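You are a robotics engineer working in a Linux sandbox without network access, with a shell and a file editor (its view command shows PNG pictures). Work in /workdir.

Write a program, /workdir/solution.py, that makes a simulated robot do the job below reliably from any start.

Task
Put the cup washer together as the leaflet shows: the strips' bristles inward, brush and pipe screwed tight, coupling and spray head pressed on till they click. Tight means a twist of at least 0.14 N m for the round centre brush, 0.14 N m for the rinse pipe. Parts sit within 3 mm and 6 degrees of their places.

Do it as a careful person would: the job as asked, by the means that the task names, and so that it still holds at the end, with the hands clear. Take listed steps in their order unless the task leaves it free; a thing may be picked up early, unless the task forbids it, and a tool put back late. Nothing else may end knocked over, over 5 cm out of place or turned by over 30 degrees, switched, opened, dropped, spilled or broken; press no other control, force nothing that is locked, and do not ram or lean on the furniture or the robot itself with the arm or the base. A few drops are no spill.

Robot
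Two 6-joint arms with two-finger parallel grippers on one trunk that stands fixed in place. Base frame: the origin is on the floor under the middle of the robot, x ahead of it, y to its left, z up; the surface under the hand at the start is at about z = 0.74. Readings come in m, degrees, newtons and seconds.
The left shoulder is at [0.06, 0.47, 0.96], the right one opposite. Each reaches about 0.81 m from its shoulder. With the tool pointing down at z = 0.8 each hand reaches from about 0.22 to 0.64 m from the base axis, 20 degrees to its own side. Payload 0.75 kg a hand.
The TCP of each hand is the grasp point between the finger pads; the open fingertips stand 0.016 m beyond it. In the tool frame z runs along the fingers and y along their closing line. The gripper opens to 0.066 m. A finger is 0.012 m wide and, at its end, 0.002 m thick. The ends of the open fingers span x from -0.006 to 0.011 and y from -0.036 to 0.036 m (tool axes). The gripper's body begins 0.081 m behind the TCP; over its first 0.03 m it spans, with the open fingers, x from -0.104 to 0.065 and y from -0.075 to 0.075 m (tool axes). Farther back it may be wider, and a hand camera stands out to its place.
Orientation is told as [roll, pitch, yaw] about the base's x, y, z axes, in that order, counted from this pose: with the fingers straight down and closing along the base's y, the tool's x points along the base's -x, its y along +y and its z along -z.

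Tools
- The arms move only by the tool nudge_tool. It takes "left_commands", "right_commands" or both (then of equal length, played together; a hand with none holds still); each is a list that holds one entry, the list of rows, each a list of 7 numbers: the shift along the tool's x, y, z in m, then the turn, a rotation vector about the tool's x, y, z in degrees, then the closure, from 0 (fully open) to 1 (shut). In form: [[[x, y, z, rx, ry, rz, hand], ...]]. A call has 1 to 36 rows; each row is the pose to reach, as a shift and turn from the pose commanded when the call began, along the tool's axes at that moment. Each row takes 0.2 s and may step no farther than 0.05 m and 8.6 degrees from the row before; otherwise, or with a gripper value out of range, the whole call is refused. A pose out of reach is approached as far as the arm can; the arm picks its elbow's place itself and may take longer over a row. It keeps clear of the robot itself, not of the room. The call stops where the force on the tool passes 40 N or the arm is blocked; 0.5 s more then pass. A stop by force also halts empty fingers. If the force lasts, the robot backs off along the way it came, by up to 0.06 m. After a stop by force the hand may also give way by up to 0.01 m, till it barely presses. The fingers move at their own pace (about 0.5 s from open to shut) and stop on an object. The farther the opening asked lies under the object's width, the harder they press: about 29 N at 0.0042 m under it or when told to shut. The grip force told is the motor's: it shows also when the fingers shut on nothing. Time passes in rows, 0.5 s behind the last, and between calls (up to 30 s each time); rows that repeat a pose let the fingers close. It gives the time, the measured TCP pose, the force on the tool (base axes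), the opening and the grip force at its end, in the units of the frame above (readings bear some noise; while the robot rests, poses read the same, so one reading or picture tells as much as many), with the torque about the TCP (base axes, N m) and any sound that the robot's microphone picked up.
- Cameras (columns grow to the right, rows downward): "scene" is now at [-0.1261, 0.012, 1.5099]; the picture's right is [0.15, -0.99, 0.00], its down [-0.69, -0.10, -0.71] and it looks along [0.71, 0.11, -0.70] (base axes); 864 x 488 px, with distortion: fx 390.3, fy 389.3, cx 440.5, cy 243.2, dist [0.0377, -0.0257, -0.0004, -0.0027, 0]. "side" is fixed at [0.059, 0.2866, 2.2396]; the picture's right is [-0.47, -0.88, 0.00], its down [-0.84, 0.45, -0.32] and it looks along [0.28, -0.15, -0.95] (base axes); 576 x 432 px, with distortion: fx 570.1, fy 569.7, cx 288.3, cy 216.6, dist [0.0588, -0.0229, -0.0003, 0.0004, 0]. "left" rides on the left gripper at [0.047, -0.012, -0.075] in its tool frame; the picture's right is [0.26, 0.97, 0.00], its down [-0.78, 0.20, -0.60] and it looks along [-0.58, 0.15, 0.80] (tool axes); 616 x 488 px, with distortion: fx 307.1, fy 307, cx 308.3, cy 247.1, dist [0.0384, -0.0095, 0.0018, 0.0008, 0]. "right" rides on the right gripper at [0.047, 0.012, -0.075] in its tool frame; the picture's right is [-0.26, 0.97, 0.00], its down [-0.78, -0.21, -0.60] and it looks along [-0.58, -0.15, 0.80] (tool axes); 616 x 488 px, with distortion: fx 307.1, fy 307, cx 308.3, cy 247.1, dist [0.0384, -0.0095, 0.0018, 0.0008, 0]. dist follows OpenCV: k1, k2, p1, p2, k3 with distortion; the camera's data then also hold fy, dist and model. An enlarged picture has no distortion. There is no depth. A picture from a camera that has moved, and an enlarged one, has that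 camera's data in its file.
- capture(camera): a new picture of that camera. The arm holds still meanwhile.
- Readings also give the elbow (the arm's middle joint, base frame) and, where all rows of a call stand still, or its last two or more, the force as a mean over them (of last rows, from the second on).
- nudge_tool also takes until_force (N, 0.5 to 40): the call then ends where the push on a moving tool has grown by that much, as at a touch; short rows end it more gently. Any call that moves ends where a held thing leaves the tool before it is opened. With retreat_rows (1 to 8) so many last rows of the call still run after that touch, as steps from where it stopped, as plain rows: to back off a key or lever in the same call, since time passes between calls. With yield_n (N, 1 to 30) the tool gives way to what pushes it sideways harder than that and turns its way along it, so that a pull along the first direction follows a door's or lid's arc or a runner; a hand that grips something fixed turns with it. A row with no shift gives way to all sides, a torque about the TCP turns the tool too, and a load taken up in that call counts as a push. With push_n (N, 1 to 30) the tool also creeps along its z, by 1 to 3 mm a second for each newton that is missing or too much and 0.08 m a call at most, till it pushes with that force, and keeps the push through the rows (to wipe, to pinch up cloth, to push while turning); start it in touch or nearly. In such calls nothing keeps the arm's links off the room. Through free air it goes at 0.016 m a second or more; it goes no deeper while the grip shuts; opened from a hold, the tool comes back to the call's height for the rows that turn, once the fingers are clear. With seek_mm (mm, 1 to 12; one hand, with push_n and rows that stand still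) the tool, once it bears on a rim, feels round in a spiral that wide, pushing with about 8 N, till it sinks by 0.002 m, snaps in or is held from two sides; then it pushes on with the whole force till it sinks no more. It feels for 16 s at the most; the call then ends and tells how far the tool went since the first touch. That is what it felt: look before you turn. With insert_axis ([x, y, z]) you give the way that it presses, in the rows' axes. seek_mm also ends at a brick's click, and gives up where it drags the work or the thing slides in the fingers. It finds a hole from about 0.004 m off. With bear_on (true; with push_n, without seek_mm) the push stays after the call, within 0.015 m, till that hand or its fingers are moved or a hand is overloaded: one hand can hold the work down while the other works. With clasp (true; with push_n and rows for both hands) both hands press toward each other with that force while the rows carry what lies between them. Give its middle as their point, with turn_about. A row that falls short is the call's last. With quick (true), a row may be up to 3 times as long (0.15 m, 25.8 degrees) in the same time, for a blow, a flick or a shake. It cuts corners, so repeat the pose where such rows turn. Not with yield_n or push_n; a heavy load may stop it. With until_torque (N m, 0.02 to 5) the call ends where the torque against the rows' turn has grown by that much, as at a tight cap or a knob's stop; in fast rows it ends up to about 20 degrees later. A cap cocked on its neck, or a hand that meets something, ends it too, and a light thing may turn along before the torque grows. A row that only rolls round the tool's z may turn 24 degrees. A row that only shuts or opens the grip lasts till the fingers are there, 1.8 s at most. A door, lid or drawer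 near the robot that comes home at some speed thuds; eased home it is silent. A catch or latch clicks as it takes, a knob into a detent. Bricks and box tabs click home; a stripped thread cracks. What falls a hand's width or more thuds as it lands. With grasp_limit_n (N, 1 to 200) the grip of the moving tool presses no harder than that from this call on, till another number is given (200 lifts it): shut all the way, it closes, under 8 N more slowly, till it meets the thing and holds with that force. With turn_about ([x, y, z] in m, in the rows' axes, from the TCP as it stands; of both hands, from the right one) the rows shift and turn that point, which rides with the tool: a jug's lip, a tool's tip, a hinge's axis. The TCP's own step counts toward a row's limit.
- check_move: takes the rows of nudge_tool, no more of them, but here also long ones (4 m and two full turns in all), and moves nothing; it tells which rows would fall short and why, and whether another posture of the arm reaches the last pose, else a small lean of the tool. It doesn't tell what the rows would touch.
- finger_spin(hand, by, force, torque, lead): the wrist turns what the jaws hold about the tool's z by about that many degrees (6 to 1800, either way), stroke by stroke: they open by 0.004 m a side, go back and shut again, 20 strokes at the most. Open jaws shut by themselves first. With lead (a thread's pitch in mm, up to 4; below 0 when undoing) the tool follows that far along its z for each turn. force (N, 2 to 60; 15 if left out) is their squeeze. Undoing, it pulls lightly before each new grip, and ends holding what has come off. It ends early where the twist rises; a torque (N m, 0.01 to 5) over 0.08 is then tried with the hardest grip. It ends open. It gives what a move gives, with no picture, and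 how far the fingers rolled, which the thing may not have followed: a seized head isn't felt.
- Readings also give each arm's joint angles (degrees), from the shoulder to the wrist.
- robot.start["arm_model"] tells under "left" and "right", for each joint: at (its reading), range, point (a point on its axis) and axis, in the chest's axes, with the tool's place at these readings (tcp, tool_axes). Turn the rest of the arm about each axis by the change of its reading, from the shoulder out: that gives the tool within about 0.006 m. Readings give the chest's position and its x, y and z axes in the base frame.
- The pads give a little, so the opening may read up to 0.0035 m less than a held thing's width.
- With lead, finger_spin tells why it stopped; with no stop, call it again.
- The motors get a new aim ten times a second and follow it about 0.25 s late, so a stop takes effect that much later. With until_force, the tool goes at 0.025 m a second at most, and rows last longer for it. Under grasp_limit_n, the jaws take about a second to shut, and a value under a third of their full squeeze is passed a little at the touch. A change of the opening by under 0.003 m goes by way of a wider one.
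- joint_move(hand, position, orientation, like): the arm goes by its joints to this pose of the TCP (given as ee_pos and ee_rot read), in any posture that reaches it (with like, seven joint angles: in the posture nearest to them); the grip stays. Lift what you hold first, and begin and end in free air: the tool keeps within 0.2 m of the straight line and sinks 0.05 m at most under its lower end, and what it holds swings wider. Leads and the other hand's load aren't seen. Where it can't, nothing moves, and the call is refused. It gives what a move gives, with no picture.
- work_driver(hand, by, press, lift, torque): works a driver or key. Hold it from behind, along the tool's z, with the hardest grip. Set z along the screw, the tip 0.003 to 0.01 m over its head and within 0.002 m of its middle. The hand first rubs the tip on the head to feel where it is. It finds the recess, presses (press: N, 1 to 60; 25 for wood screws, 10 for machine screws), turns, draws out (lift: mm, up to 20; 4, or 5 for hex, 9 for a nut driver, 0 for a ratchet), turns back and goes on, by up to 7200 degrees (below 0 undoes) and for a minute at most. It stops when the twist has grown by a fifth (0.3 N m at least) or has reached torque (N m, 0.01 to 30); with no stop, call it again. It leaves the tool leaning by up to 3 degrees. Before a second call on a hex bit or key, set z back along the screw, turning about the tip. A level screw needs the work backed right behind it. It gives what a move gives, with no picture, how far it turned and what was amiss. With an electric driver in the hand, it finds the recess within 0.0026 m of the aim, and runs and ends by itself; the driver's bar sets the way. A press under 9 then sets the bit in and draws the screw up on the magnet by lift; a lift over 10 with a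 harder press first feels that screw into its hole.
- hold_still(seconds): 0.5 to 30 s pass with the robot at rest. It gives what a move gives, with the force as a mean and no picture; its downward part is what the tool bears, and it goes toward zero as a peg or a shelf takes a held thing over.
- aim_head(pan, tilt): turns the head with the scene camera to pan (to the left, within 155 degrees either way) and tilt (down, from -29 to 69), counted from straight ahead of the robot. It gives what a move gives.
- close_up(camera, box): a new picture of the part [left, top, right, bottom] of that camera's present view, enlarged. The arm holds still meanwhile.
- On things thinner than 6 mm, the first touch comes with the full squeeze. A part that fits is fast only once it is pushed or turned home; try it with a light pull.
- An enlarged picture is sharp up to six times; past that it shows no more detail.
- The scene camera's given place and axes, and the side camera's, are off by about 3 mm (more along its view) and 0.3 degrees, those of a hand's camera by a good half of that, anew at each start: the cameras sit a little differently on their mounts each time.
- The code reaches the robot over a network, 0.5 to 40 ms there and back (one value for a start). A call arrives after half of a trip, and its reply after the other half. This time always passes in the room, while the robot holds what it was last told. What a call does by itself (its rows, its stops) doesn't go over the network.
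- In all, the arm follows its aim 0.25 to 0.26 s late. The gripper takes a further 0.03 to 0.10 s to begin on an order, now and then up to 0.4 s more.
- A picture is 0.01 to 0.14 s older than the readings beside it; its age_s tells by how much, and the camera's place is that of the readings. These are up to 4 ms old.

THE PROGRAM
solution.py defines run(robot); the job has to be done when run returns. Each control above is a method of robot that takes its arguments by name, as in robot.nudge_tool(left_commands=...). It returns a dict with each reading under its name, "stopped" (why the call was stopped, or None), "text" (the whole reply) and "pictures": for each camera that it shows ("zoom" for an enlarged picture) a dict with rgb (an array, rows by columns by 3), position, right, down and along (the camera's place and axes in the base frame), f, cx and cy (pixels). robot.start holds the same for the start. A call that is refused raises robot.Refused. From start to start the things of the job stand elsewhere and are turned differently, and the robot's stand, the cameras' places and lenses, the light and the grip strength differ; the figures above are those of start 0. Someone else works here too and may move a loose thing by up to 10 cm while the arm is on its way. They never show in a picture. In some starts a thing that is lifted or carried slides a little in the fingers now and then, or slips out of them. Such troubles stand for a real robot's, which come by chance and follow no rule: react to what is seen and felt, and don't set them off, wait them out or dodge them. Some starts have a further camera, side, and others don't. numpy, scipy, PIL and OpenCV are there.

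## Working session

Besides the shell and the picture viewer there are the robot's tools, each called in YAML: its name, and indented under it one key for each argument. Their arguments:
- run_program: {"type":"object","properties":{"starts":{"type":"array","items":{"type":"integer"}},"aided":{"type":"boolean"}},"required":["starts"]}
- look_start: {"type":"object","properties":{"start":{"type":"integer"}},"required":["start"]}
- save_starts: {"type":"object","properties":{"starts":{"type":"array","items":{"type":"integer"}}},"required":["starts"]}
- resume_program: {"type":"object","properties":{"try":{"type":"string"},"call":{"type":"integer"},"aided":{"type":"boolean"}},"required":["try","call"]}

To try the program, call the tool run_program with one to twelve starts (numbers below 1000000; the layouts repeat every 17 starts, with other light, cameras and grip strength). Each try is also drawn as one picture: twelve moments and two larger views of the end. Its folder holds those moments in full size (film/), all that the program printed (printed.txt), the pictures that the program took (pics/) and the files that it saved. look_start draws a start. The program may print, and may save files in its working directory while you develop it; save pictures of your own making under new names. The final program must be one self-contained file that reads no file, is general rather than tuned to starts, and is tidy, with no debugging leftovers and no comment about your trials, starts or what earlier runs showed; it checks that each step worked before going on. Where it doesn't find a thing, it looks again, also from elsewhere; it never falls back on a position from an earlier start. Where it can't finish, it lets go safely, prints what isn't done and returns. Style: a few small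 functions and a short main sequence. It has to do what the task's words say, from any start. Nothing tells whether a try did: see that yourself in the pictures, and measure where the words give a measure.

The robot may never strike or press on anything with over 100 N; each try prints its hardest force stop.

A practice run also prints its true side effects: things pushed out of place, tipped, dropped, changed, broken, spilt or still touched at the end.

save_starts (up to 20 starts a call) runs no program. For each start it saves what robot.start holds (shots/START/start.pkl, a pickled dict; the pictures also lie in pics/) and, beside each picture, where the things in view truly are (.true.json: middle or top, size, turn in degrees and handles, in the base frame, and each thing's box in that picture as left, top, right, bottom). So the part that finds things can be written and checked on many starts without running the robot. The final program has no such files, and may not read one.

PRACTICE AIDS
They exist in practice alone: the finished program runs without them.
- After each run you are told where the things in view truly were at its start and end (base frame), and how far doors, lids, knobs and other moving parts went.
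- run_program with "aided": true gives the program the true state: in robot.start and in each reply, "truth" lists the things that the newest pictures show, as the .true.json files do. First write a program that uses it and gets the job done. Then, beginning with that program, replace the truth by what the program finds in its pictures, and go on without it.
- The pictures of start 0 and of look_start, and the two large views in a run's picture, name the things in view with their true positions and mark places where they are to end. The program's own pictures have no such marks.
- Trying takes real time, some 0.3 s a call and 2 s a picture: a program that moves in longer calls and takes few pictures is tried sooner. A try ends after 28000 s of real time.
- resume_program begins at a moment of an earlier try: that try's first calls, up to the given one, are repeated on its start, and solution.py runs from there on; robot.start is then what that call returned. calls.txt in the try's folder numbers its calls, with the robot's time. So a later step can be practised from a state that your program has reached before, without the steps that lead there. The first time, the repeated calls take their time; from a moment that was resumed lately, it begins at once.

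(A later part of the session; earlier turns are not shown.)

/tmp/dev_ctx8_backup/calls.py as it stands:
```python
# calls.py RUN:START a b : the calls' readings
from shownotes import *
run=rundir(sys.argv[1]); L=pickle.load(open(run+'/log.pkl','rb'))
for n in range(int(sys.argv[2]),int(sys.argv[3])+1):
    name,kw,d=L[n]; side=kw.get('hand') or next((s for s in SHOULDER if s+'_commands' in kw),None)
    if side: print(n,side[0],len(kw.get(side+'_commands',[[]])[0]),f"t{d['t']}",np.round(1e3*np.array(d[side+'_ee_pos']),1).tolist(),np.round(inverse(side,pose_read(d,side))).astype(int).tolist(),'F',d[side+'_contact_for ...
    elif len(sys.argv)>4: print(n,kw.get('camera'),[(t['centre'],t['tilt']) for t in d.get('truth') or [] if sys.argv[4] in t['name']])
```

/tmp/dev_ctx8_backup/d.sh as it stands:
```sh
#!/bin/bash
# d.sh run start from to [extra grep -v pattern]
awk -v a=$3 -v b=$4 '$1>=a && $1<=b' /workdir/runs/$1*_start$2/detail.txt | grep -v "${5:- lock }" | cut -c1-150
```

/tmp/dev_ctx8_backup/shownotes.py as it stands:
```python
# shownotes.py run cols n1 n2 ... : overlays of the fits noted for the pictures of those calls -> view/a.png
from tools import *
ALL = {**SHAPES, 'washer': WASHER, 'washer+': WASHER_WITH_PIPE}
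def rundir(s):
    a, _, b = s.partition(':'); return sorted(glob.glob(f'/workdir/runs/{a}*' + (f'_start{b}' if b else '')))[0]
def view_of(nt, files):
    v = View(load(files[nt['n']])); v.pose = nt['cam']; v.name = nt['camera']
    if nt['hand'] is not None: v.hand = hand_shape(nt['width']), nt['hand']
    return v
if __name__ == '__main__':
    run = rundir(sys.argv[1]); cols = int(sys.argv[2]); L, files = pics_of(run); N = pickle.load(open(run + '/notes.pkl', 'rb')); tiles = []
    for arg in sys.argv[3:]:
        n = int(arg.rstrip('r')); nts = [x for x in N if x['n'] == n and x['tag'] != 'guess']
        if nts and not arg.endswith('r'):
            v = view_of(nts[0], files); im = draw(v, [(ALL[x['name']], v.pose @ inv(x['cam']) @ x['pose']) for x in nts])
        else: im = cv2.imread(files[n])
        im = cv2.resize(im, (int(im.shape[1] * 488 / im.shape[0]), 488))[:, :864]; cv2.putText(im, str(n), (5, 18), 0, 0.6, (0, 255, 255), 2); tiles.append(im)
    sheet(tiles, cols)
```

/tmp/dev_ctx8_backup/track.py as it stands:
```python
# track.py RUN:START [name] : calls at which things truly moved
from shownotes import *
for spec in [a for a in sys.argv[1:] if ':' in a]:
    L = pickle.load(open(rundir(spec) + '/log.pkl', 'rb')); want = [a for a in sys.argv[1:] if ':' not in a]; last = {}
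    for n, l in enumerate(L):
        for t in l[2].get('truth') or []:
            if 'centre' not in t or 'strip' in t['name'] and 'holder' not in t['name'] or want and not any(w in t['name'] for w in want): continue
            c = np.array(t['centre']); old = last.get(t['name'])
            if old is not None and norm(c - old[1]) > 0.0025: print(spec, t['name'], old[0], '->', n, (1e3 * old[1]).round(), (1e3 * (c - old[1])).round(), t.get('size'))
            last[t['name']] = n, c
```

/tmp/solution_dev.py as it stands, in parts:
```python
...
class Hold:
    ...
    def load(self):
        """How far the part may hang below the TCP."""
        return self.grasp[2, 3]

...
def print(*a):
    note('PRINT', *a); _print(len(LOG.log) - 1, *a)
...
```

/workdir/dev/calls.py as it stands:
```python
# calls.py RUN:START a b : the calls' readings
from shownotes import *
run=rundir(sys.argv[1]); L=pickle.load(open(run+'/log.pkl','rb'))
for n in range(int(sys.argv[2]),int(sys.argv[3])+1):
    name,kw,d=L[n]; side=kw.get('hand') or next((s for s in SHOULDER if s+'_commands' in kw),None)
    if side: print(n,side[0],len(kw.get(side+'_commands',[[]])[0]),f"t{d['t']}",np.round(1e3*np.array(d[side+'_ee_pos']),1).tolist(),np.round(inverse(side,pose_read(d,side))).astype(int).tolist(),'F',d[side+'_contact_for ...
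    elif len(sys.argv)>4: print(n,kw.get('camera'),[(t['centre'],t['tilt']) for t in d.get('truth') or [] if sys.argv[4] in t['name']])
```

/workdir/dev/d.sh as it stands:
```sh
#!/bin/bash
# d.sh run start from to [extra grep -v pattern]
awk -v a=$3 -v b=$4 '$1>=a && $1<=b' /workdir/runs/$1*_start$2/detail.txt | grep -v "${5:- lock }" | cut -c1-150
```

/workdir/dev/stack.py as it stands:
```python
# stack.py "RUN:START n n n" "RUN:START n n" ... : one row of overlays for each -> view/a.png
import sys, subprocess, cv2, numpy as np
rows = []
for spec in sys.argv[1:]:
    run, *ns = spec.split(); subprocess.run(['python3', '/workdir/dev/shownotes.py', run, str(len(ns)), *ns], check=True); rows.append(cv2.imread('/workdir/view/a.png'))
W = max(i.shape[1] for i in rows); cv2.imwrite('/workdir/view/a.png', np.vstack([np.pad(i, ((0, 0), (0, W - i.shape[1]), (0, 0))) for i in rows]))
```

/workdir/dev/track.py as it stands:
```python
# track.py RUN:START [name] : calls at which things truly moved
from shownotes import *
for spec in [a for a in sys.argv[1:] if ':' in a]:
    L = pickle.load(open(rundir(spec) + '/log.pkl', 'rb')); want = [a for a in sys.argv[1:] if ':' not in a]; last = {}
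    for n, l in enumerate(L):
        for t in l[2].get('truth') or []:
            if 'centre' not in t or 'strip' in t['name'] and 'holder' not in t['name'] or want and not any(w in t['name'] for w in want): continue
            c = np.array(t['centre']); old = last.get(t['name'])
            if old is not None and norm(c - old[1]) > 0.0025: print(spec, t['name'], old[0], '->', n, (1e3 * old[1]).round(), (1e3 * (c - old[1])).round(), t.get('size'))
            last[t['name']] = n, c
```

```bash
cd /workdir && export OMP_NUM_THREADS=1 OPENBLAS_NUM_THREADS=1 && ls -ld --time-style=full-iso runs/025_start177 runs/025_start177/* /tmp/solution_dev.py | cut -c30-; python3 dev/calls.py 026:203 594 606 "grey pot ring" | cut -c1-210; grep -n '"ring"' dev/25_shapes.py; python3 dev/stack.py "026:203 587 600 601"
```

```text
459 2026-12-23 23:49:54.548816056 +0000 /tmp/solution_dev.py
096 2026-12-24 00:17:04.229394860 +0000 runs/025_start177
424 1970-01-01 00:00:00.000000000 +0000 runs/025_start177/calls.txt
096 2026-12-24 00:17:04.217394860 +0000 runs/025_start177/film
548 1970-01-01 00:00:00.000000000 +0000 runs/025_start177/film.png
338 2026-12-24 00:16:25.429718594 +0000 runs/025_start177/printed.txt
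931 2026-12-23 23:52:22.670706616 +0000 runs/025_start177/solution.py
594 l 6 t1043.3 [354.1, 87.0, 919.4] [-50, 23, 85, -6, 64, -52] F [1.0, -1.5, -0.8] w 0.018 21.0 
595 l 4 t1044.7 [352.9, 87.9, 914.3] [-50, 23, 86, -6, 64, -52] F [-0.7, 1.0, -1.6] w 0.018 21.5 
596 l 4 t1046.0 [353.5, 87.3, 910.6] [-50, 24, 86, -6, 63, -52] F [0.4, 0.3, -0.5] w 0.018 20.5 
597 l 4 t1047.5 [353.6, 87.2, 910.7] [-50, 24, 86, -6, 63, -52] F [-1.8, 0.4, -0.9] w 0.018 20.8 
598 l 3 t1048.9 [353.5, 87.0, 910.9] [-50, 24, 86, -6, 63, -52] F [0.0, 1.0, -1.1] w 0.0288 0.0 
599 l 6 t1050.6 [353.9, 87.5, 933.1] [-50, 23, 83, -6, 68, -52] F [1.3, 0.7, -1.1] w 0.0296 1.2 
600 left [([0.347, 0.146, 0.907], 5)]
601 right [([0.347, 0.146, 0.907], 5)]
602 scene [([0.347, 0.146, 0.907], 5)]
603 r 24 t1057.8 [281.2, -547.0, 1081.5] [-20, -24, 109, 0, 94, 3] F [0.0, 0.0, 0.0] w 0.066 0.1 
604 l 5 t1059.3 [354.4, 89.1, 957.5] [-50, 22, 80, -5, 72, -53] F [-0.7, -0.2, -0.8] w 0.0292 1.0 
605 l 17 t1063.3 [280.0, 546.1, 1086.9] [19, -24, 109, 0, 95, -1] F [0.3, -0.3, 0.9] w 0.0288 0.1 
606 scene [([0.358, 0.167, 0.903], 41)]
57:    "ring": Shape().drum(68, 0, 34, bore=47, top=6.5, rounded=True),
```

View /workdir/view/a.png

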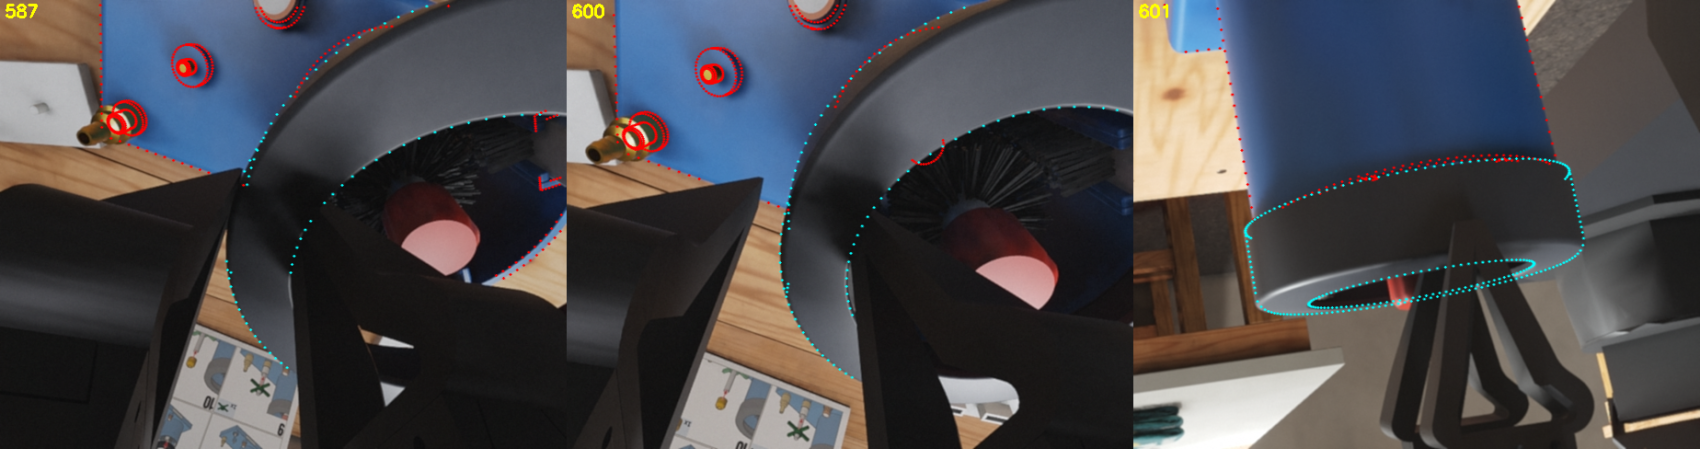

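```bash
cd /workdir && export OMP_NUM_THREADS=1 OPENBLAS_NUM_THREADS=1 && cat > /tmp/ring.py <<'E'
import pickle, glob, sys, numpy as np
for d in sorted(glob.glob('runs/024_start*')+glob.glob('runs/026_start*')):
    L=pickle.load(open(d+'/log.pkl','rb')); lines=[l.split() for l in open(d+'/detail.txt')]
    i=[k for k,l in enumerate(lines) if l[2:4]==['STEP','ring']][0]; seg=lines[i:]
    tk=[k for k,l in enumerate(seg) if l[2]=='took' and l[4]=='ring'][-1]; seg=seg[tk:]
    eq=[l for l in seg if l[2]=='='][0]; n=int([l for l in seg if l[2]=='inspected'][0][0]); side=seg[0][3]
    z=[[ (round(t['centre'][2]*1e3),t['tilt']) for t in L[k][2].get('truth') or [] if t['name']=='grey pot ring'] for k in range(n-5,n+5)]
    r=L[n-6][2]
    print(d[5:8],d[-3:],' '.join(eq[eq.index('lean'):]),'w',r[side+'_gripper_width'],'F',r[side+'_grasp_force'],[a[0] for a in z if a])
E
python3 /tmp/ring.py; dev/d.sh 026 203 235 275 " lock \| guess " | head -20; dev/d.sh 026 194 455 495 " lock " | grep -v "guess" | head -24
```

```text
024 170 lean [1.9 -0.8] yaw -1 w 0.019 F 25.9 [(905, 2), (901, 0), (901, 0), (901, 0), (901, 0), (901, 0), (901, 0), (901, 0), (901, 0), (901, 0)]
024 172 lean [3.3 0.8] yaw -1 w 0.0178 F 32.3 [(903, 0), (901, 0), (901, 0), (901, 0), (901, 0), (901, 0), (901, 0), (901, 0), (901, 0), (901, 0)]
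024 176 lean [-6 1.2] yaw -180 w 0.0174 F 33.3 [(903, 0), (901, 0), (901, 0), (901, 0), (901, 0), (901, 0), (901, 0), (901, 0), (901, 0), (901, 0)]
024 177 lean [0.9 -0.3] yaw -1 w 0.0198 F 33.5 [(902, 1), (901, 0), (901, 0), (901, 0), (901, 0), (901, 0), (901, 0), (901, 0), (901, 0), (901, 0)]
024 178 lean [-0.9 1.6] yaw 89 w 0.0178 F 23.8 [(902, 0), (901, 0), (901, 0), (901, 0), (901, 0), (901, 0), (901, 0), (901, 0), (901, 0), (901, 0)]
024 180 lean [-1.8 0.7] yaw -179 w 0.0185 F 33.4 [(903, 1), (901, 0), (901, 0), (901, 0), (901, 0), (901, 0), (901, 0), (901, 0), (901, 0), (901, 0)]
024 181 lean [4.6 -0.3] yaw -1 w 0.0178 F 24.4 [(907, 3), (901, 0), (901, 0), (901, 0), (901, 0), (901, 0), (901, 0), (901, 0), (901, 0), (901, 0)]
024 182 lean [3.8 -0.3] yaw -1 w 0.0176 F 32.7 [(903, 2), (901, 0), (901, 0), (901, 0), (901, 0), (901, 0), (901, 0), (901, 0), (901, 0), (901, 0)]
024 183 lean [1.6 -4.3] yaw 90 w 0.0177 F 32.6 [(902, 0), (901, 0), (901, 0), (901, 0), (901, 0), (901, 0), (901, 0), (901, 0), (901, 0), (901, 0)]
024 184 lean [-1 0.5] yaw -179 w 0.0182 F 23.9 [(902, 0), (901, 0), (901, 0), (901, 0), (901, 0), (901, 0), (901, 0), (901, 0), (901, 0), (901, 0)]
024 185 lean [-2.6 0.5] yaw 180 w 0.0173 F 32.8 [(903, 0), (901, 0), (901, 0), (901, 0), (901, 0), (901, 0), (901, 0), (901, 0), (901, 0), (901, 0)]
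024 186 lean [3.4 0.4] yaw -1 w 0.0177 F 33.4 [(905, 1), (901, 0), (901, 0), (901, 0), (901, 0), (901, 0), (901, 0), (901, 0), (901, 0), (901, 0)]
026 171 lean [0 1.1] yaw 89 w 0.0178 F 23.1 [(903, 2), (901, 0), (901, 0), (901, 0), (901, 0), (901, 0), (901, 0), (901, 0), (901, 0), (901, 0)]
026 173 lean [2.6 -0.9] yaw -0 w 0.0172 F 27.8 [(904, 0), (901, 0), (901, 0), (901, 0), (901, 0), (901, 0), (901, 0), (901, 0), (901, 0), (901, 0)]
026 174 lean [-1.4 0.6] yaw -178 w 0.0192 F 32.9 [(903, 1), (901, 0), (901, 0), (901, 0), (901, 0), (901, 0), (901, 0), (901, 0), (901, 0), (901, 0)]
026 175 lean [-1.1 0.3] yaw -179 w 0.0194 F 21.8 [(905, 2), (901, 0), (901, 0), (901, 0), (901, 0), (901, 0), (901, 0), (901, 0), (901, 0), (901, 0)]
026 179 lean [1.8 -0.1] yaw -1 w 0.0174 F 32.9 [(904, 2), (901, 0), (901, 0), (901, 0), (901, 0), (901, 0), (901, 0), (901, 0), (901, 0), (901, 0)]
026 189 lean [2.6 0.2] yaw -0 w 0.0178 F 33.0 [(902, 0), (901, 0), (901, 0), (901, 0), (901, 0), (901, 0), (901, 0), (901, 0), (901, 0), (901, 0)]
026 194 lean [2.2 -0.1] yaw -1 w 0.0179 F 33.0 [(904, 0), (901, 0), (901, 0), (901, 0), (901, 0), (901, 0), (901, 0), (901, 0), (901, 0), (901, 0)]
235 t430 dragged [4.3 2.8 0.4 -0.1 -0 0.8] [-5.18 -7.6 0] 0.0308
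236 t432 dragged [2.4 0.9 0.8 -0 0.1 0.7] [-6.25 -8.29 0] 0.0308
243 t444 towed [2.9 4.9 0 0 0 1.1]
243 t444 plan 0.28 ['boss', 'socket'] 7 []
251 t459 PRINT Trouble: the fingers do not get round the boss
262 t473 STEP brush
262 t473 plan 0.28 ['boss', 'socket'] 7 []
272 t491 took left boss 0.0256 0.0256
273 t493 dragged [-12.3 -9.5 -0.1 -0.1 0.1 -1.4] [6.95 3.96 0] 0.0256
274 t496 dragged [5.6 -0.6 0.4 -0.2 -0.5 0.3] [10 6.34 0] 0.0256
455 t825 refine l strip 0.71 [-1.7 -1.8 1.2 -1 0.7 0.9] 
456 t825 refine r strip 0.83 [1.3 -0.5 -1.3 -0.1 -0.3 -0.2] 
457 t825 refine s strip 0.86 [0.1 0.2 -0.1 -0 -0.1 -0.1] 
457 t825 inspected [-1.8 -1.3 -0.2] lean [1 0.5] yaw 1 0.23
460 t835 STEP strip
460 t835 hold strip left 35 0.006
462 t840 spot l strip 0.76 [-25.9 -1.7 3.4 2.2 -2.4 -6.2]
462 t840 PRINT Trouble: the strip faces the other way
473 t852 STEP strip
473 t852 hold strip left 25 0.024
475 t859 spot l strip 0.86 [2.4 -4.2 -1.5 0.1 -1.3 0]
475 t859 PRINT Trouble: the strip faces the other way
486 t871 STEP strip
486 t871 hold strip left 25 0.006
488 t877 spot l strip 0.83 [-7.5 6.3 3.5 1 2.6 0.3]
492 t882 spot l strip 0.78 [-1.6 1.9 1.4 0.2 0.3 0]
494 t884 took left strip 0.0058 0.006Traceback (most recent call last):
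  File "/tmp/ring.py", line 5, in <module>
    tk=[k for k,l in enumerate(seg) if l[2]=='took' and l[4]=='ring'][-1]; seg=seg[tk:]
                                       ~^^^
IndexError: list index out of range
```

```bash
cd /workdir && export OMP_NUM_THREADS=1 OPENBLAS_NUM_THREADS=1 && python3 dev/track.py 026:197 "brass hose coupling" | cut -c1-120 | head -8; dev/d.sh 026 197 140 345 " lock " | grep -v guess | head -44; python3 - <<'E'
import pickle, numpy as np
N=pickle.load(open('/workdir/runs/026_start197/notes.pkl','rb'))
G=[x for x in N if x['tag']=='guess' and 148<x['n']<345 and x['name']=='coupling']
for x in sorted(G,key=lambda x:(x['n']//33,-x['extra'][-1])):
    if x['extra'][-1]>0.66: print(x['n'],x['camera'],np.round(x['pose'][:3,3],3),np.round(x['pose'][:3,2],1),'share %.2f'%x['share'],np.round(x['extra'][1:],2))
E
```

```text
026:197 brass hose coupling 146 -> 147 [427. 141. 768.] [-1.  2. 10.] [0.028, 0.028, 0.056]
026:197 brass hose coupling 147 -> 148 [426. 143. 778.] [ 24. -11. -24.] [0.028, 0.028, 0.056]
026:197 brass hose coupling 344 -> 345 [450. 132. 754.] [-3.  1.  7.] [0.028, 0.028, 0.056]
026:197 brass hose coupling 345 -> 346 [447. 133. 761.] [  0.   1. 204.] [0.028, 0.028, 0.056]
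026:197 brass hose coupling 347 -> 348 [447. 134. 965.] [  66.  -90. -112.] [0.028, 0.028, 0.056]
026:197 brass hose coupling 352 -> 353 [514.  44. 853.] [ -2.   2. -20.] [0.028, 0.028, 0.056]
026:197 brass hose coupling 357 -> 358 [513.  48. 832.] [ 0.  0. -3.] [0.028, 0.028, 0.056]
026:197 brass hose coupling 358 -> 359 [513.  48. 829.] [ 0. -1. -5.] [0.028, 0.028, 0.056]
140 t293 STEP coupling
140 t293 hold coupling left 20 0.028
142 t299 spot l coupling 0.75 [-1.3 0.3 0.2 -0 -0 0]
144 t301 spot l coupling 0.76 [0.1 -0.3 0.2 -0 -0 -0]
146 t304 took left coupling 0.0267 0.028
148 t309 STOPPED stopped in row 11 (left hand): the held thing left the tool; the commanded pose is now the measured one
148 t309 HEARD heard: thud
148 t309 PRINT Trouble: stopped in row 11 (left hand): the held thing left the tool; the commanded pose is now the measured one
177 t398 STEP coupling
177 t398 hold coupling left 20 0.028
179 t424 spot l coupling 0.17 [-2.3 -13.5 -0.5 0 -0 0]
179 t424 PRINT Trouble: the coupling is not where it was seen
208 t512 STEP coupling
208 t512 hold coupling left 20 0.028
210 t535 spot l coupling 0.33 [4.9 1.7 -1.3 -0.9 -5.4 -0]
210 t535 PRINT Trouble: the coupling is not where it was seen
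239 t621 STEP coupling
239 t621 hold coupling left 20 0.028
241 t647 spot l coupling 0.52 [6.6 23.8 -2.2 -4.5 -1.7 -0]
244 t650 spot l coupling 0.26 [1.8 -0.3 -0.6 -2.5 -0.1 -0]
244 t650 PRINT Trouble: the coupling is not where it was seen
273 t744 STEP coupling
273 t744 hold coupling left 20 0.028
275 t770 spot l coupling 0.48 [6.8 24.3 -2.2 -4.9 -1 -0]
275 t770 PRINT Trouble: the coupling is not where it was seen
304 t864 STEP coupling
304 t864 hold coupling right 60 0.028
306 t896 spot r coupling 0.23 [-3.8 -15.1 1.5 -1.5 -1 12.9]
306 t896 PRINT Trouble: the coupling is not where it was seen
335 t984 STEP coupling
335 t984 hold coupling left 70 0.028
337 t1014 spot l coupling 0.52 [1.3 9.8 -0.3 -0.7 -3.2 -7.4]
340 t1017 spot l coupling 0.61 [0.3 -0.2 -1.9 -0.5 -3.1 0.1]
344 t1023 took left coupling 0.0267 0.028
158 scene [0.428 0.129 0.74 ] [-0. -0.  1.] share 0.50 [0.81 1.   0.8 ]
158 scene [0.428 0.129 0.74 ] [-0. -0.  1.] share 0.50 [0.81 1.   0.8 ]
158 scene [0.428 0.129 0.74 ] [-0. -0.  1.] share 0.50 [0.81 1.   0.8 ]
157 scene [0.426 0.129 0.74 ] [-0. -0.  1.] share 0.50 [0.82 1.   0.8 ]
157 scene [0.426 0.129 0.74 ] [-0. -0.  1.] share 0.50 [0.82 1.   0.8 ]
157 scene [0.426 0.129 0.74 ] [-0. -0.  1.] share 0.50 [0.82 1.   0.8 ]
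158 scene [0.494 0.043 0.774] [-0.  0.  1.] share 0.49 [0.59 0.94 0.78]
158 scene [0.494 0.043 0.774] [-0.  0.  1.] share 0.49 [0.59 0.94 0.78]
158 scene [0.494 0.043 0.774] [-0.  0.  1.] share 0.49 [0.59 0.94 0.78]
157 scene [0.494 0.044 0.774] [-0.  0.  1.] share 0.47 [0.61 0.94 0.77]
157 scene [0.494 0.044 0.774] [-0.  0.  1.] share 0.47 [0.61 0.94 0.77]
157 scene [0.494 0.044 0.774] [-0.  0.  1.] share 0.47 [0.61 0.94 0.77]
163 right [0.501 0.027 0.774] [ 0. -0.  1.] share 0.50 [0.51 0.97 0.76]
163 right [0.501 0.027 0.774] [ 0. -0.  1.] share 0.50 [0.51 0.97 0.76]
163 right [0.42  0.131 0.759] [ 1.  -0.  -0.2] share 0.53 [0.79 1.   0.75]
163 right [0.42  0.131 0.759] [ 1.  -0.  -0.2] share 0.53 [0.79 1.   0.75]
158 scene [0.413 0.128 0.759] [ 1.   0.  -0.2] share 0.52 [0.93 1.   0.74]
158 scene [0.413 0.128 0.759] [ 1.   0.  -0.2] share 0.52 [0.93 1.   0.74]
158 scene [0.413 0.128 0.759] [ 1.   0.  -0.2] share 0.52 [0.93 1.   0.74]
160 left [0.507 0.056 0.774] [0. 0. 1.] share 0.43 [0.74 0.89 0.73]
160 left [0.507 0.056 0.774] [0. 0. 1.] share 0.43 [0.74 0.9  0.73]
157 scene [0.413 0.129 0.759] [ 1.  -0.  -0.2] share 0.48 [0.93 1.   0.7 ]
157 scene [0.413 0.129 0.759] [ 1.  -0.  -0.2] share 0.48 [0.93 1.   0.7 ]
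157 scene [0.413 0.129 0.759] [ 1.  -0.  -0.2] share 0.48 [0.93 1.   0.7 ]
163 right [0.477 0.121 0.759] [-1.   0.  -0.2] share 0.48 [0.89 1.   0.7 ]
163 right [0.477 0.121 0.759] [-1.   0.  -0.2] share 0.48 [0.89 1.   0.7 ]
189 scene [0.493 0.044 0.774] [-0. -0.  1.] share 0.49 [0.62 0.94 0.79]
189 scene [0.493 0.044 0.774] [-0. -0.  1.] share 0.49 [0.62 0.94 0.79]
189 scene [0.493 0.044 0.774] [-0. -0.  1.] share 0.49 [0.62 0.94 0.79]
195 right [0.5   0.028 0.774] [ 0. -0.  1.] share 0.50 [0.57 0.97 0.79]
195 right [0.5   0.028 0.774] [ 0. -0.  1.] share 0.50 [0.57 0.97 0.79]
176 right [0.419 0.116 0.759] [ 0.9  0.4 -0.2] share 0.53 [0.93 1.   0.75]
176 right [0.419 0.116 0.759] [ 0.9  0.4 -0.2] share 0.53 [0.93 1.   0.75]
190 scene [0.492 0.044 0.774] [-0. -0.  1.] share 0.45 [0.59 0.96 0.74]
190 scene [0.492 0.044 0.774] [-0. -0.  1.] share 0.45 [0.59 0.96 0.74]
190 scene [0.492 0.044 0.774] [-0. -0.  1.] share 0.45 [0.59 0.96 0.74]
195 right [0.419 0.125 0.759] [ 1.  -0.  -0.2] share 0.52 [0.76 1.   0.74]
195 right [0.419 0.125 0.759] [ 1.  -0.  -0.2] share 0.52 [0.76 1.   0.74]
190 scene [0.413 0.129 0.759] [ 1.   0.  -0.2] share 0.51 [0.93 1.   0.73]
190 scene [0.413 0.129 0.759] [ 1.   0.  -0.2] share 0.51 [0.93 1.   0.73]
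190 scene [0.413 0.129 0.759] [ 1.   0.  -0.2] share 0.51 [0.93 1.   0.73]
189 scene [0.413 0.128 0.759] [ 1.  -0.1 -0.2] share 0.51 [0.94 1.   0.73]
189 scene [0.413 0.128 0.759] [ 1.  -0.1 -0.2] share 0.51 [0.94 1.   0.73]
189 scene [0.413 0.128 0.759] [ 1.  -0.1 -0.2] share 0.51 [0.94 1.   0.73]
173 left [0.416 0.135 0.758] [ 0.9 -0.2 -0.2] share 0.51 [0.76 1.   0.73]
173 left [0.416 0.135 0.758] [ 0.9 -0.2 -0.2] share 0.51 [0.76 1.   0.73]
192 left [0.506 0.056 0.774] [0. 0. 1.] share 0.41 [0.69 0.9  0.71]
192 left [0.506 0.056 0.774] [0. 0. 1.] share 0.41 [0.69 0.89 0.71]
173 left [0.433 0.132 0.74 ] [-0. -0.  1.] share 0.41 [0.76 1.   0.71]
173 left [0.433 0.132 0.74 ] [-0. -0.  1.] share 0.41 [0.76 1.   0.71]
195 right [0.476 0.123 0.759] [-1.   0.1 -0.2] share 0.48 [0.91 1.   0.7 ]
195 right [0.476 0.123 0.759] [-1.   0.1 -0.2] share 0.48 [0.91 1.   0.7 ]
170 right [0.509 0.032 0.774] [ 0. -0.  1.] share 0.39 [0.75 0.9  0.69]
170 right [0.509 0.032 0.774] [ 0. -0.  1.] share 0.39 [0.75 0.89 0.69]
176 right [0.425 0.12  0.74 ] [ 0. -0.  1.] share 0.39 [0.57 1.   0.68]
176 right [0.425 0.12  0.74 ] [ 0. -0.  1.] share 0.39 [0.57 1.   0.68]
226 right [0.5   0.028 0.774] [ 0. -0.  1.] share 0.52 [0.58 0.97 0.81]
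226 right [0.5   0.028 0.774] [ 0. -0.  1.] share 0.52 [0.58 0.97 0.81]
204 left [ 0.447 -0.509  0.759] [ 0.2 -1.  -0.2] share 0.52 [0.61 1.   0.74]
204 left [ 0.447 -0.509  0.759] [ 0.2 -1.  -0.2] share 0.52 [0.61 1.   0.74]
226 right [0.419 0.13  0.759] [ 1.  -0.  -0.2] share 0.51 [0.74 1.   0.73]
226 right [0.419 0.13  0.759] [ 1.  -0.  -0.2] share 0.51 [0.74 1.   0.73]
207 right [0.417 0.117 0.759] [ 0.9  0.4 -0.2] share 0.50 [0.95 1.   0.72]
207 right [0.417 0.117 0.759] [ 0.9  0.4 -0.2] share 0.50 [0.95 1.   0.72]
221 scene [0.413 0.129 0.759] [ 1.  -0.  -0.2] share 0.50 [0.92 1.   0.72]
221 scene [0.413 0.129 0.759] [ 1.  -0.  -0.2] share 0.50 [0.92 1.   0.72]
221 scene [0.413 0.129 0.759] [ 1.  -0.  -0.2] share 0.50 [0.92 1.   0.72]
220 scene [0.413 0.128 0.759] [ 1.  -0.1 -0.2] share 0.50 [0.93 1.   0.72]
220 scene [0.413 0.128 0.759] [ 1.  -0.1 -0.2] share 0.50 [0.93 1.   0.72]
220 scene [0.413 0.128 0.759] [ 1.  -0.1 -0.2] share 0.50 [0.93 1.   0.72]
204 left [0.416 0.134 0.758] [ 1.  -0.2 -0.2] share 0.49 [0.7  1.   0.71]
204 left [0.416 0.134 0.758] [ 1.  -0.2 -0.2] share 0.49 [0.7  1.   0.71]
201 right [0.509 0.032 0.774] [ 0. -0.  1.] share 0.40 [0.76 0.9  0.7 ]
201 right [0.509 0.032 0.774] [ 0. -0.  1.] share 0.40 [0.76 0.89 0.7 ]
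223 left [0.506 0.055 0.774] [0. 0. 1.] share 0.40 [0.68 0.89 0.7 ]
223 left [0.506 0.055 0.774] [0. 0. 1.] share 0.40 [0.68 0.89 0.7 ]
226 right [0.476 0.122 0.759] [-1.   0.  -0.2] share 0.47 [0.88 1.   0.69]
226 right [0.476 0.122 0.759] [-1.   0.  -0.2] share 0.47 [0.88 1.   0.69]
207 right [0.425 0.12  0.74 ] [ 0. -0.  1.] share 0.38 [0.57 1.   0.67]
207 right [0.425 0.12  0.74 ] [ 0. -0.  1.] share 0.38 [0.57 1.   0.67]
260 right [0.5   0.029 0.774] [ 0. -0.  1.] share 0.55 [0.58 0.96 0.84]
260 right [0.5   0.029 0.774] [ 0. -0.  1.] share 0.55 [0.58 0.96 0.84]
235 left [ 0.447 -0.509  0.759] [ 0.2 -1.  -0.2] share 0.53 [0.6  1.   0.75]
235 left [ 0.447 -0.509  0.759] [ 0.2 -1.  -0.2] share 0.53 [0.6  1.   0.75]
260 right [0.419 0.13  0.759] [ 1.  -0.  -0.2] share 0.53 [0.8  1.   0.75]
260 right [0.419 0.13  0.759] [ 1.  -0.  -0.2] share 0.53 [0.8  1.   0.75]
235 left [0.416 0.135 0.758] [ 1.  -0.2 -0.2] share 0.50 [0.69 1.   0.72]
235 left [0.416 0.135 0.758] [ 1.  -0.2 -0.2] share 0.50 [0.69 1.   0.72]
238 right [0.417 0.116 0.759] [ 0.9  0.4 -0.2] share 0.50 [0.92 1.   0.72]
238 right [0.417 0.116 0.759] [ 0.9  0.4 -0.2] share 0.50 [0.92 1.   0.72]
254 scene [0.413 0.129 0.759] [ 1.  -0.  -0.2] share 0.50 [0.93 1.   0.72]
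254 scene [0.413 0.129 0.759] [ 1.  -0.  -0.2] share 0.50 [0.93 1.   0.72]
254 scene [0.413 0.129 0.759] [ 1.  -0.  -0.2] share 0.50 [0.93 1.   0.72]
255 scene [0.412 0.128 0.759] [ 1.   0.  -0.2] share 0.49 [0.93 1.   0.71]
255 scene [0.412 0.128 0.759] [ 1.   0.  -0.2] share 0.49 [0.93 1.   0.71]
255 scene [0.412 0.128 0.759] [ 1.   0.  -0.2] share 0.49 [0.93 1.   0.71]
232 right [0.509 0.032 0.774] [ 0. -0.  1.] share 0.41 [0.75 0.9  0.71]
232 right [0.509 0.032 0.774] [ 0. -0.  1.] share 0.41 [0.75 0.9  0.71]
291 right [0.419 0.13  0.759] [ 1.  -0.  -0.2] share 0.52 [0.79 1.   0.74]
291 right [0.419 0.13  0.759] [ 1.  -0.  -0.2] share 0.52 [0.79 1.   0.74]
269 left [ 0.447 -0.508  0.759] [ 0.2 -1.  -0.2] share 0.52 [0.59 1.   0.73]
269 left [ 0.447 -0.508  0.759] [ 0.2 -1.  -0.2] share 0.52 [0.59 1.   0.73]
272 right [0.417 0.118 0.759] [ 0.9  0.3 -0.2] share 0.51 [0.94 1.   0.73]
272 right [0.417 0.118 0.759] [ 0.9  0.3 -0.2] share 0.51 [0.94 1.   0.73]
269 left [0.417 0.135 0.758] [ 0.9 -0.2 -0.2] share 0.50 [0.71 1.   0.72]
269 left [0.417 0.135 0.758] [ 0.9 -0.2 -0.2] share 0.50 [0.71 1.   0.72]
285 scene [0.413 0.128 0.759] [ 1.  -0.1 -0.2] share 0.49 [0.93 1.   0.71]
285 scene [0.413 0.128 0.759] [ 1.  -0.1 -0.2] share 0.49 [0.93 1.   0.71]
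285 scene [0.413 0.128 0.759] [ 1.  -0.1 -0.2] share 0.49 [0.93 1.   0.71]
286 scene [0.413 0.129 0.759] [ 1.   0.  -0.2] share 0.49 [0.93 1.   0.71]
286 scene [0.413 0.129 0.759] [ 1.   0.  -0.2] share 0.49 [0.93 1.   0.71]
286 scene [0.413 0.129 0.759] [ 1.   0.  -0.2] share 0.49 [0.93 1.   0.71]
266 right [0.509 0.032 0.774] [ 0. -0.  1.] share 0.41 [0.74 0.89 0.71]
266 right [0.509 0.032 0.774] [ 0. -0.  1.] share 0.41 [0.74 0.89 0.71]
272 right [0.425 0.12  0.74 ] [0. 0. 1.] share 0.40 [0.59 1.   0.69]
272 right [0.425 0.12  0.74 ] [0. 0. 1.] share 0.40 [0.59 1.   0.69]
269 left [ 0.545 -0.278  0.759] [ 0.5 -0.8 -0.2] share 0.78 [0.16 0.65 0.67]
269 left [ 0.545 -0.278  0.759] [ 0.5 -0.8 -0.2] share 0.78 [0.16 0.65 0.67]
300 left [ 0.447 -0.509  0.759] [ 0.2 -1.  -0.2] share 0.53 [0.6  1.   0.75]
300 left [ 0.447 -0.509  0.759] [ 0.2 -1.  -0.2] share 0.53 [0.6  1.   0.75]
322 right [0.418 0.124 0.759] [ 1.  -0.  -0.2] share 0.52 [0.77 1.   0.74]
322 right [0.418 0.124 0.759] [ 1.  -0.  -0.2] share 0.52 [0.77 1.   0.74]
303 right [0.418 0.118 0.759] [ 0.9  0.4 -0.2] share 0.51 [0.94 1.   0.73]
303 right [0.418 0.118 0.759] [ 0.9  0.4 -0.2] share 0.51 [0.94 1.   0.73]
316 scene [0.413 0.129 0.759] [ 1.  -0.  -0.2] share 0.50 [0.94 1.   0.72]
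316 scene [0.413 0.129 0.759] [ 1.  -0.  -0.2] share 0.50 [0.94 1.   0.72]
316 scene [0.413 0.129 0.759] [ 1.  -0.  -0.2] share 0.50 [0.94 1.   0.72]
328 right [0.508 0.032 0.774] [ 0. -0.  1.] share 0.41 [0.76 0.9  0.71]
328 right [0.508 0.032 0.774] [ 0. -0.  1.] share 0.41 [0.76 0.9  0.71]
317 scene [0.413 0.128 0.759] [ 1.   0.  -0.2] share 0.49 [0.93 1.   0.71]
317 scene [0.413 0.128 0.759] [ 1.   0.  -0.2] share 0.49 [0.93 1.   0.71]
317 scene [0.413 0.128 0.759] [ 1.   0.  -0.2] share 0.49 [0.93 1.   0.71]
297 right [0.508 0.032 0.774] [ 0. -0.  1.] share 0.41 [0.77 0.9  0.71]
297 right [0.508 0.032 0.774] [ 0. -0.  1.] share 0.41 [0.77 0.9  0.71]
300 left [0.416 0.134 0.758] [ 1.  -0.2 -0.2] share 0.49 [0.69 1.   0.71]
300 left [0.416 0.134 0.758] [ 1.  -0.2 -0.2] share 0.49 [0.69 1.   0.71]
322 right [0.476 0.122 0.759] [-1.   0.  -0.2] share 0.47 [0.91 1.   0.69]
322 right [0.476 0.122 0.759] [-1.   0.  -0.2] share 0.47 [0.91 1.   0.69]
331 left [0.411 0.134 0.759] [ 1.  -0.2 -0.2] share 0.52 [0.72 1.   0.74]
331 left [0.411 0.134 0.759] [ 1.  -0.2 -0.2] share 0.52 [0.72 1.   0.74]
334 right [0.416 0.115 0.759] [ 0.9  0.4 -0.2] share 0.51 [0.95 1.   0.73]
334 right [0.416 0.115 0.759] [ 0.9  0.4 -0.2] share 0.51 [0.95 1.   0.73]
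334 right [0.425 0.12  0.74 ] [ 0. -0.  1.] share 0.38 [0.58 1.   0.67]
334 right [0.425 0.12  0.74 ] [ 0. -0.  1.] share 0.38 [0.58 1.   0.67]
```

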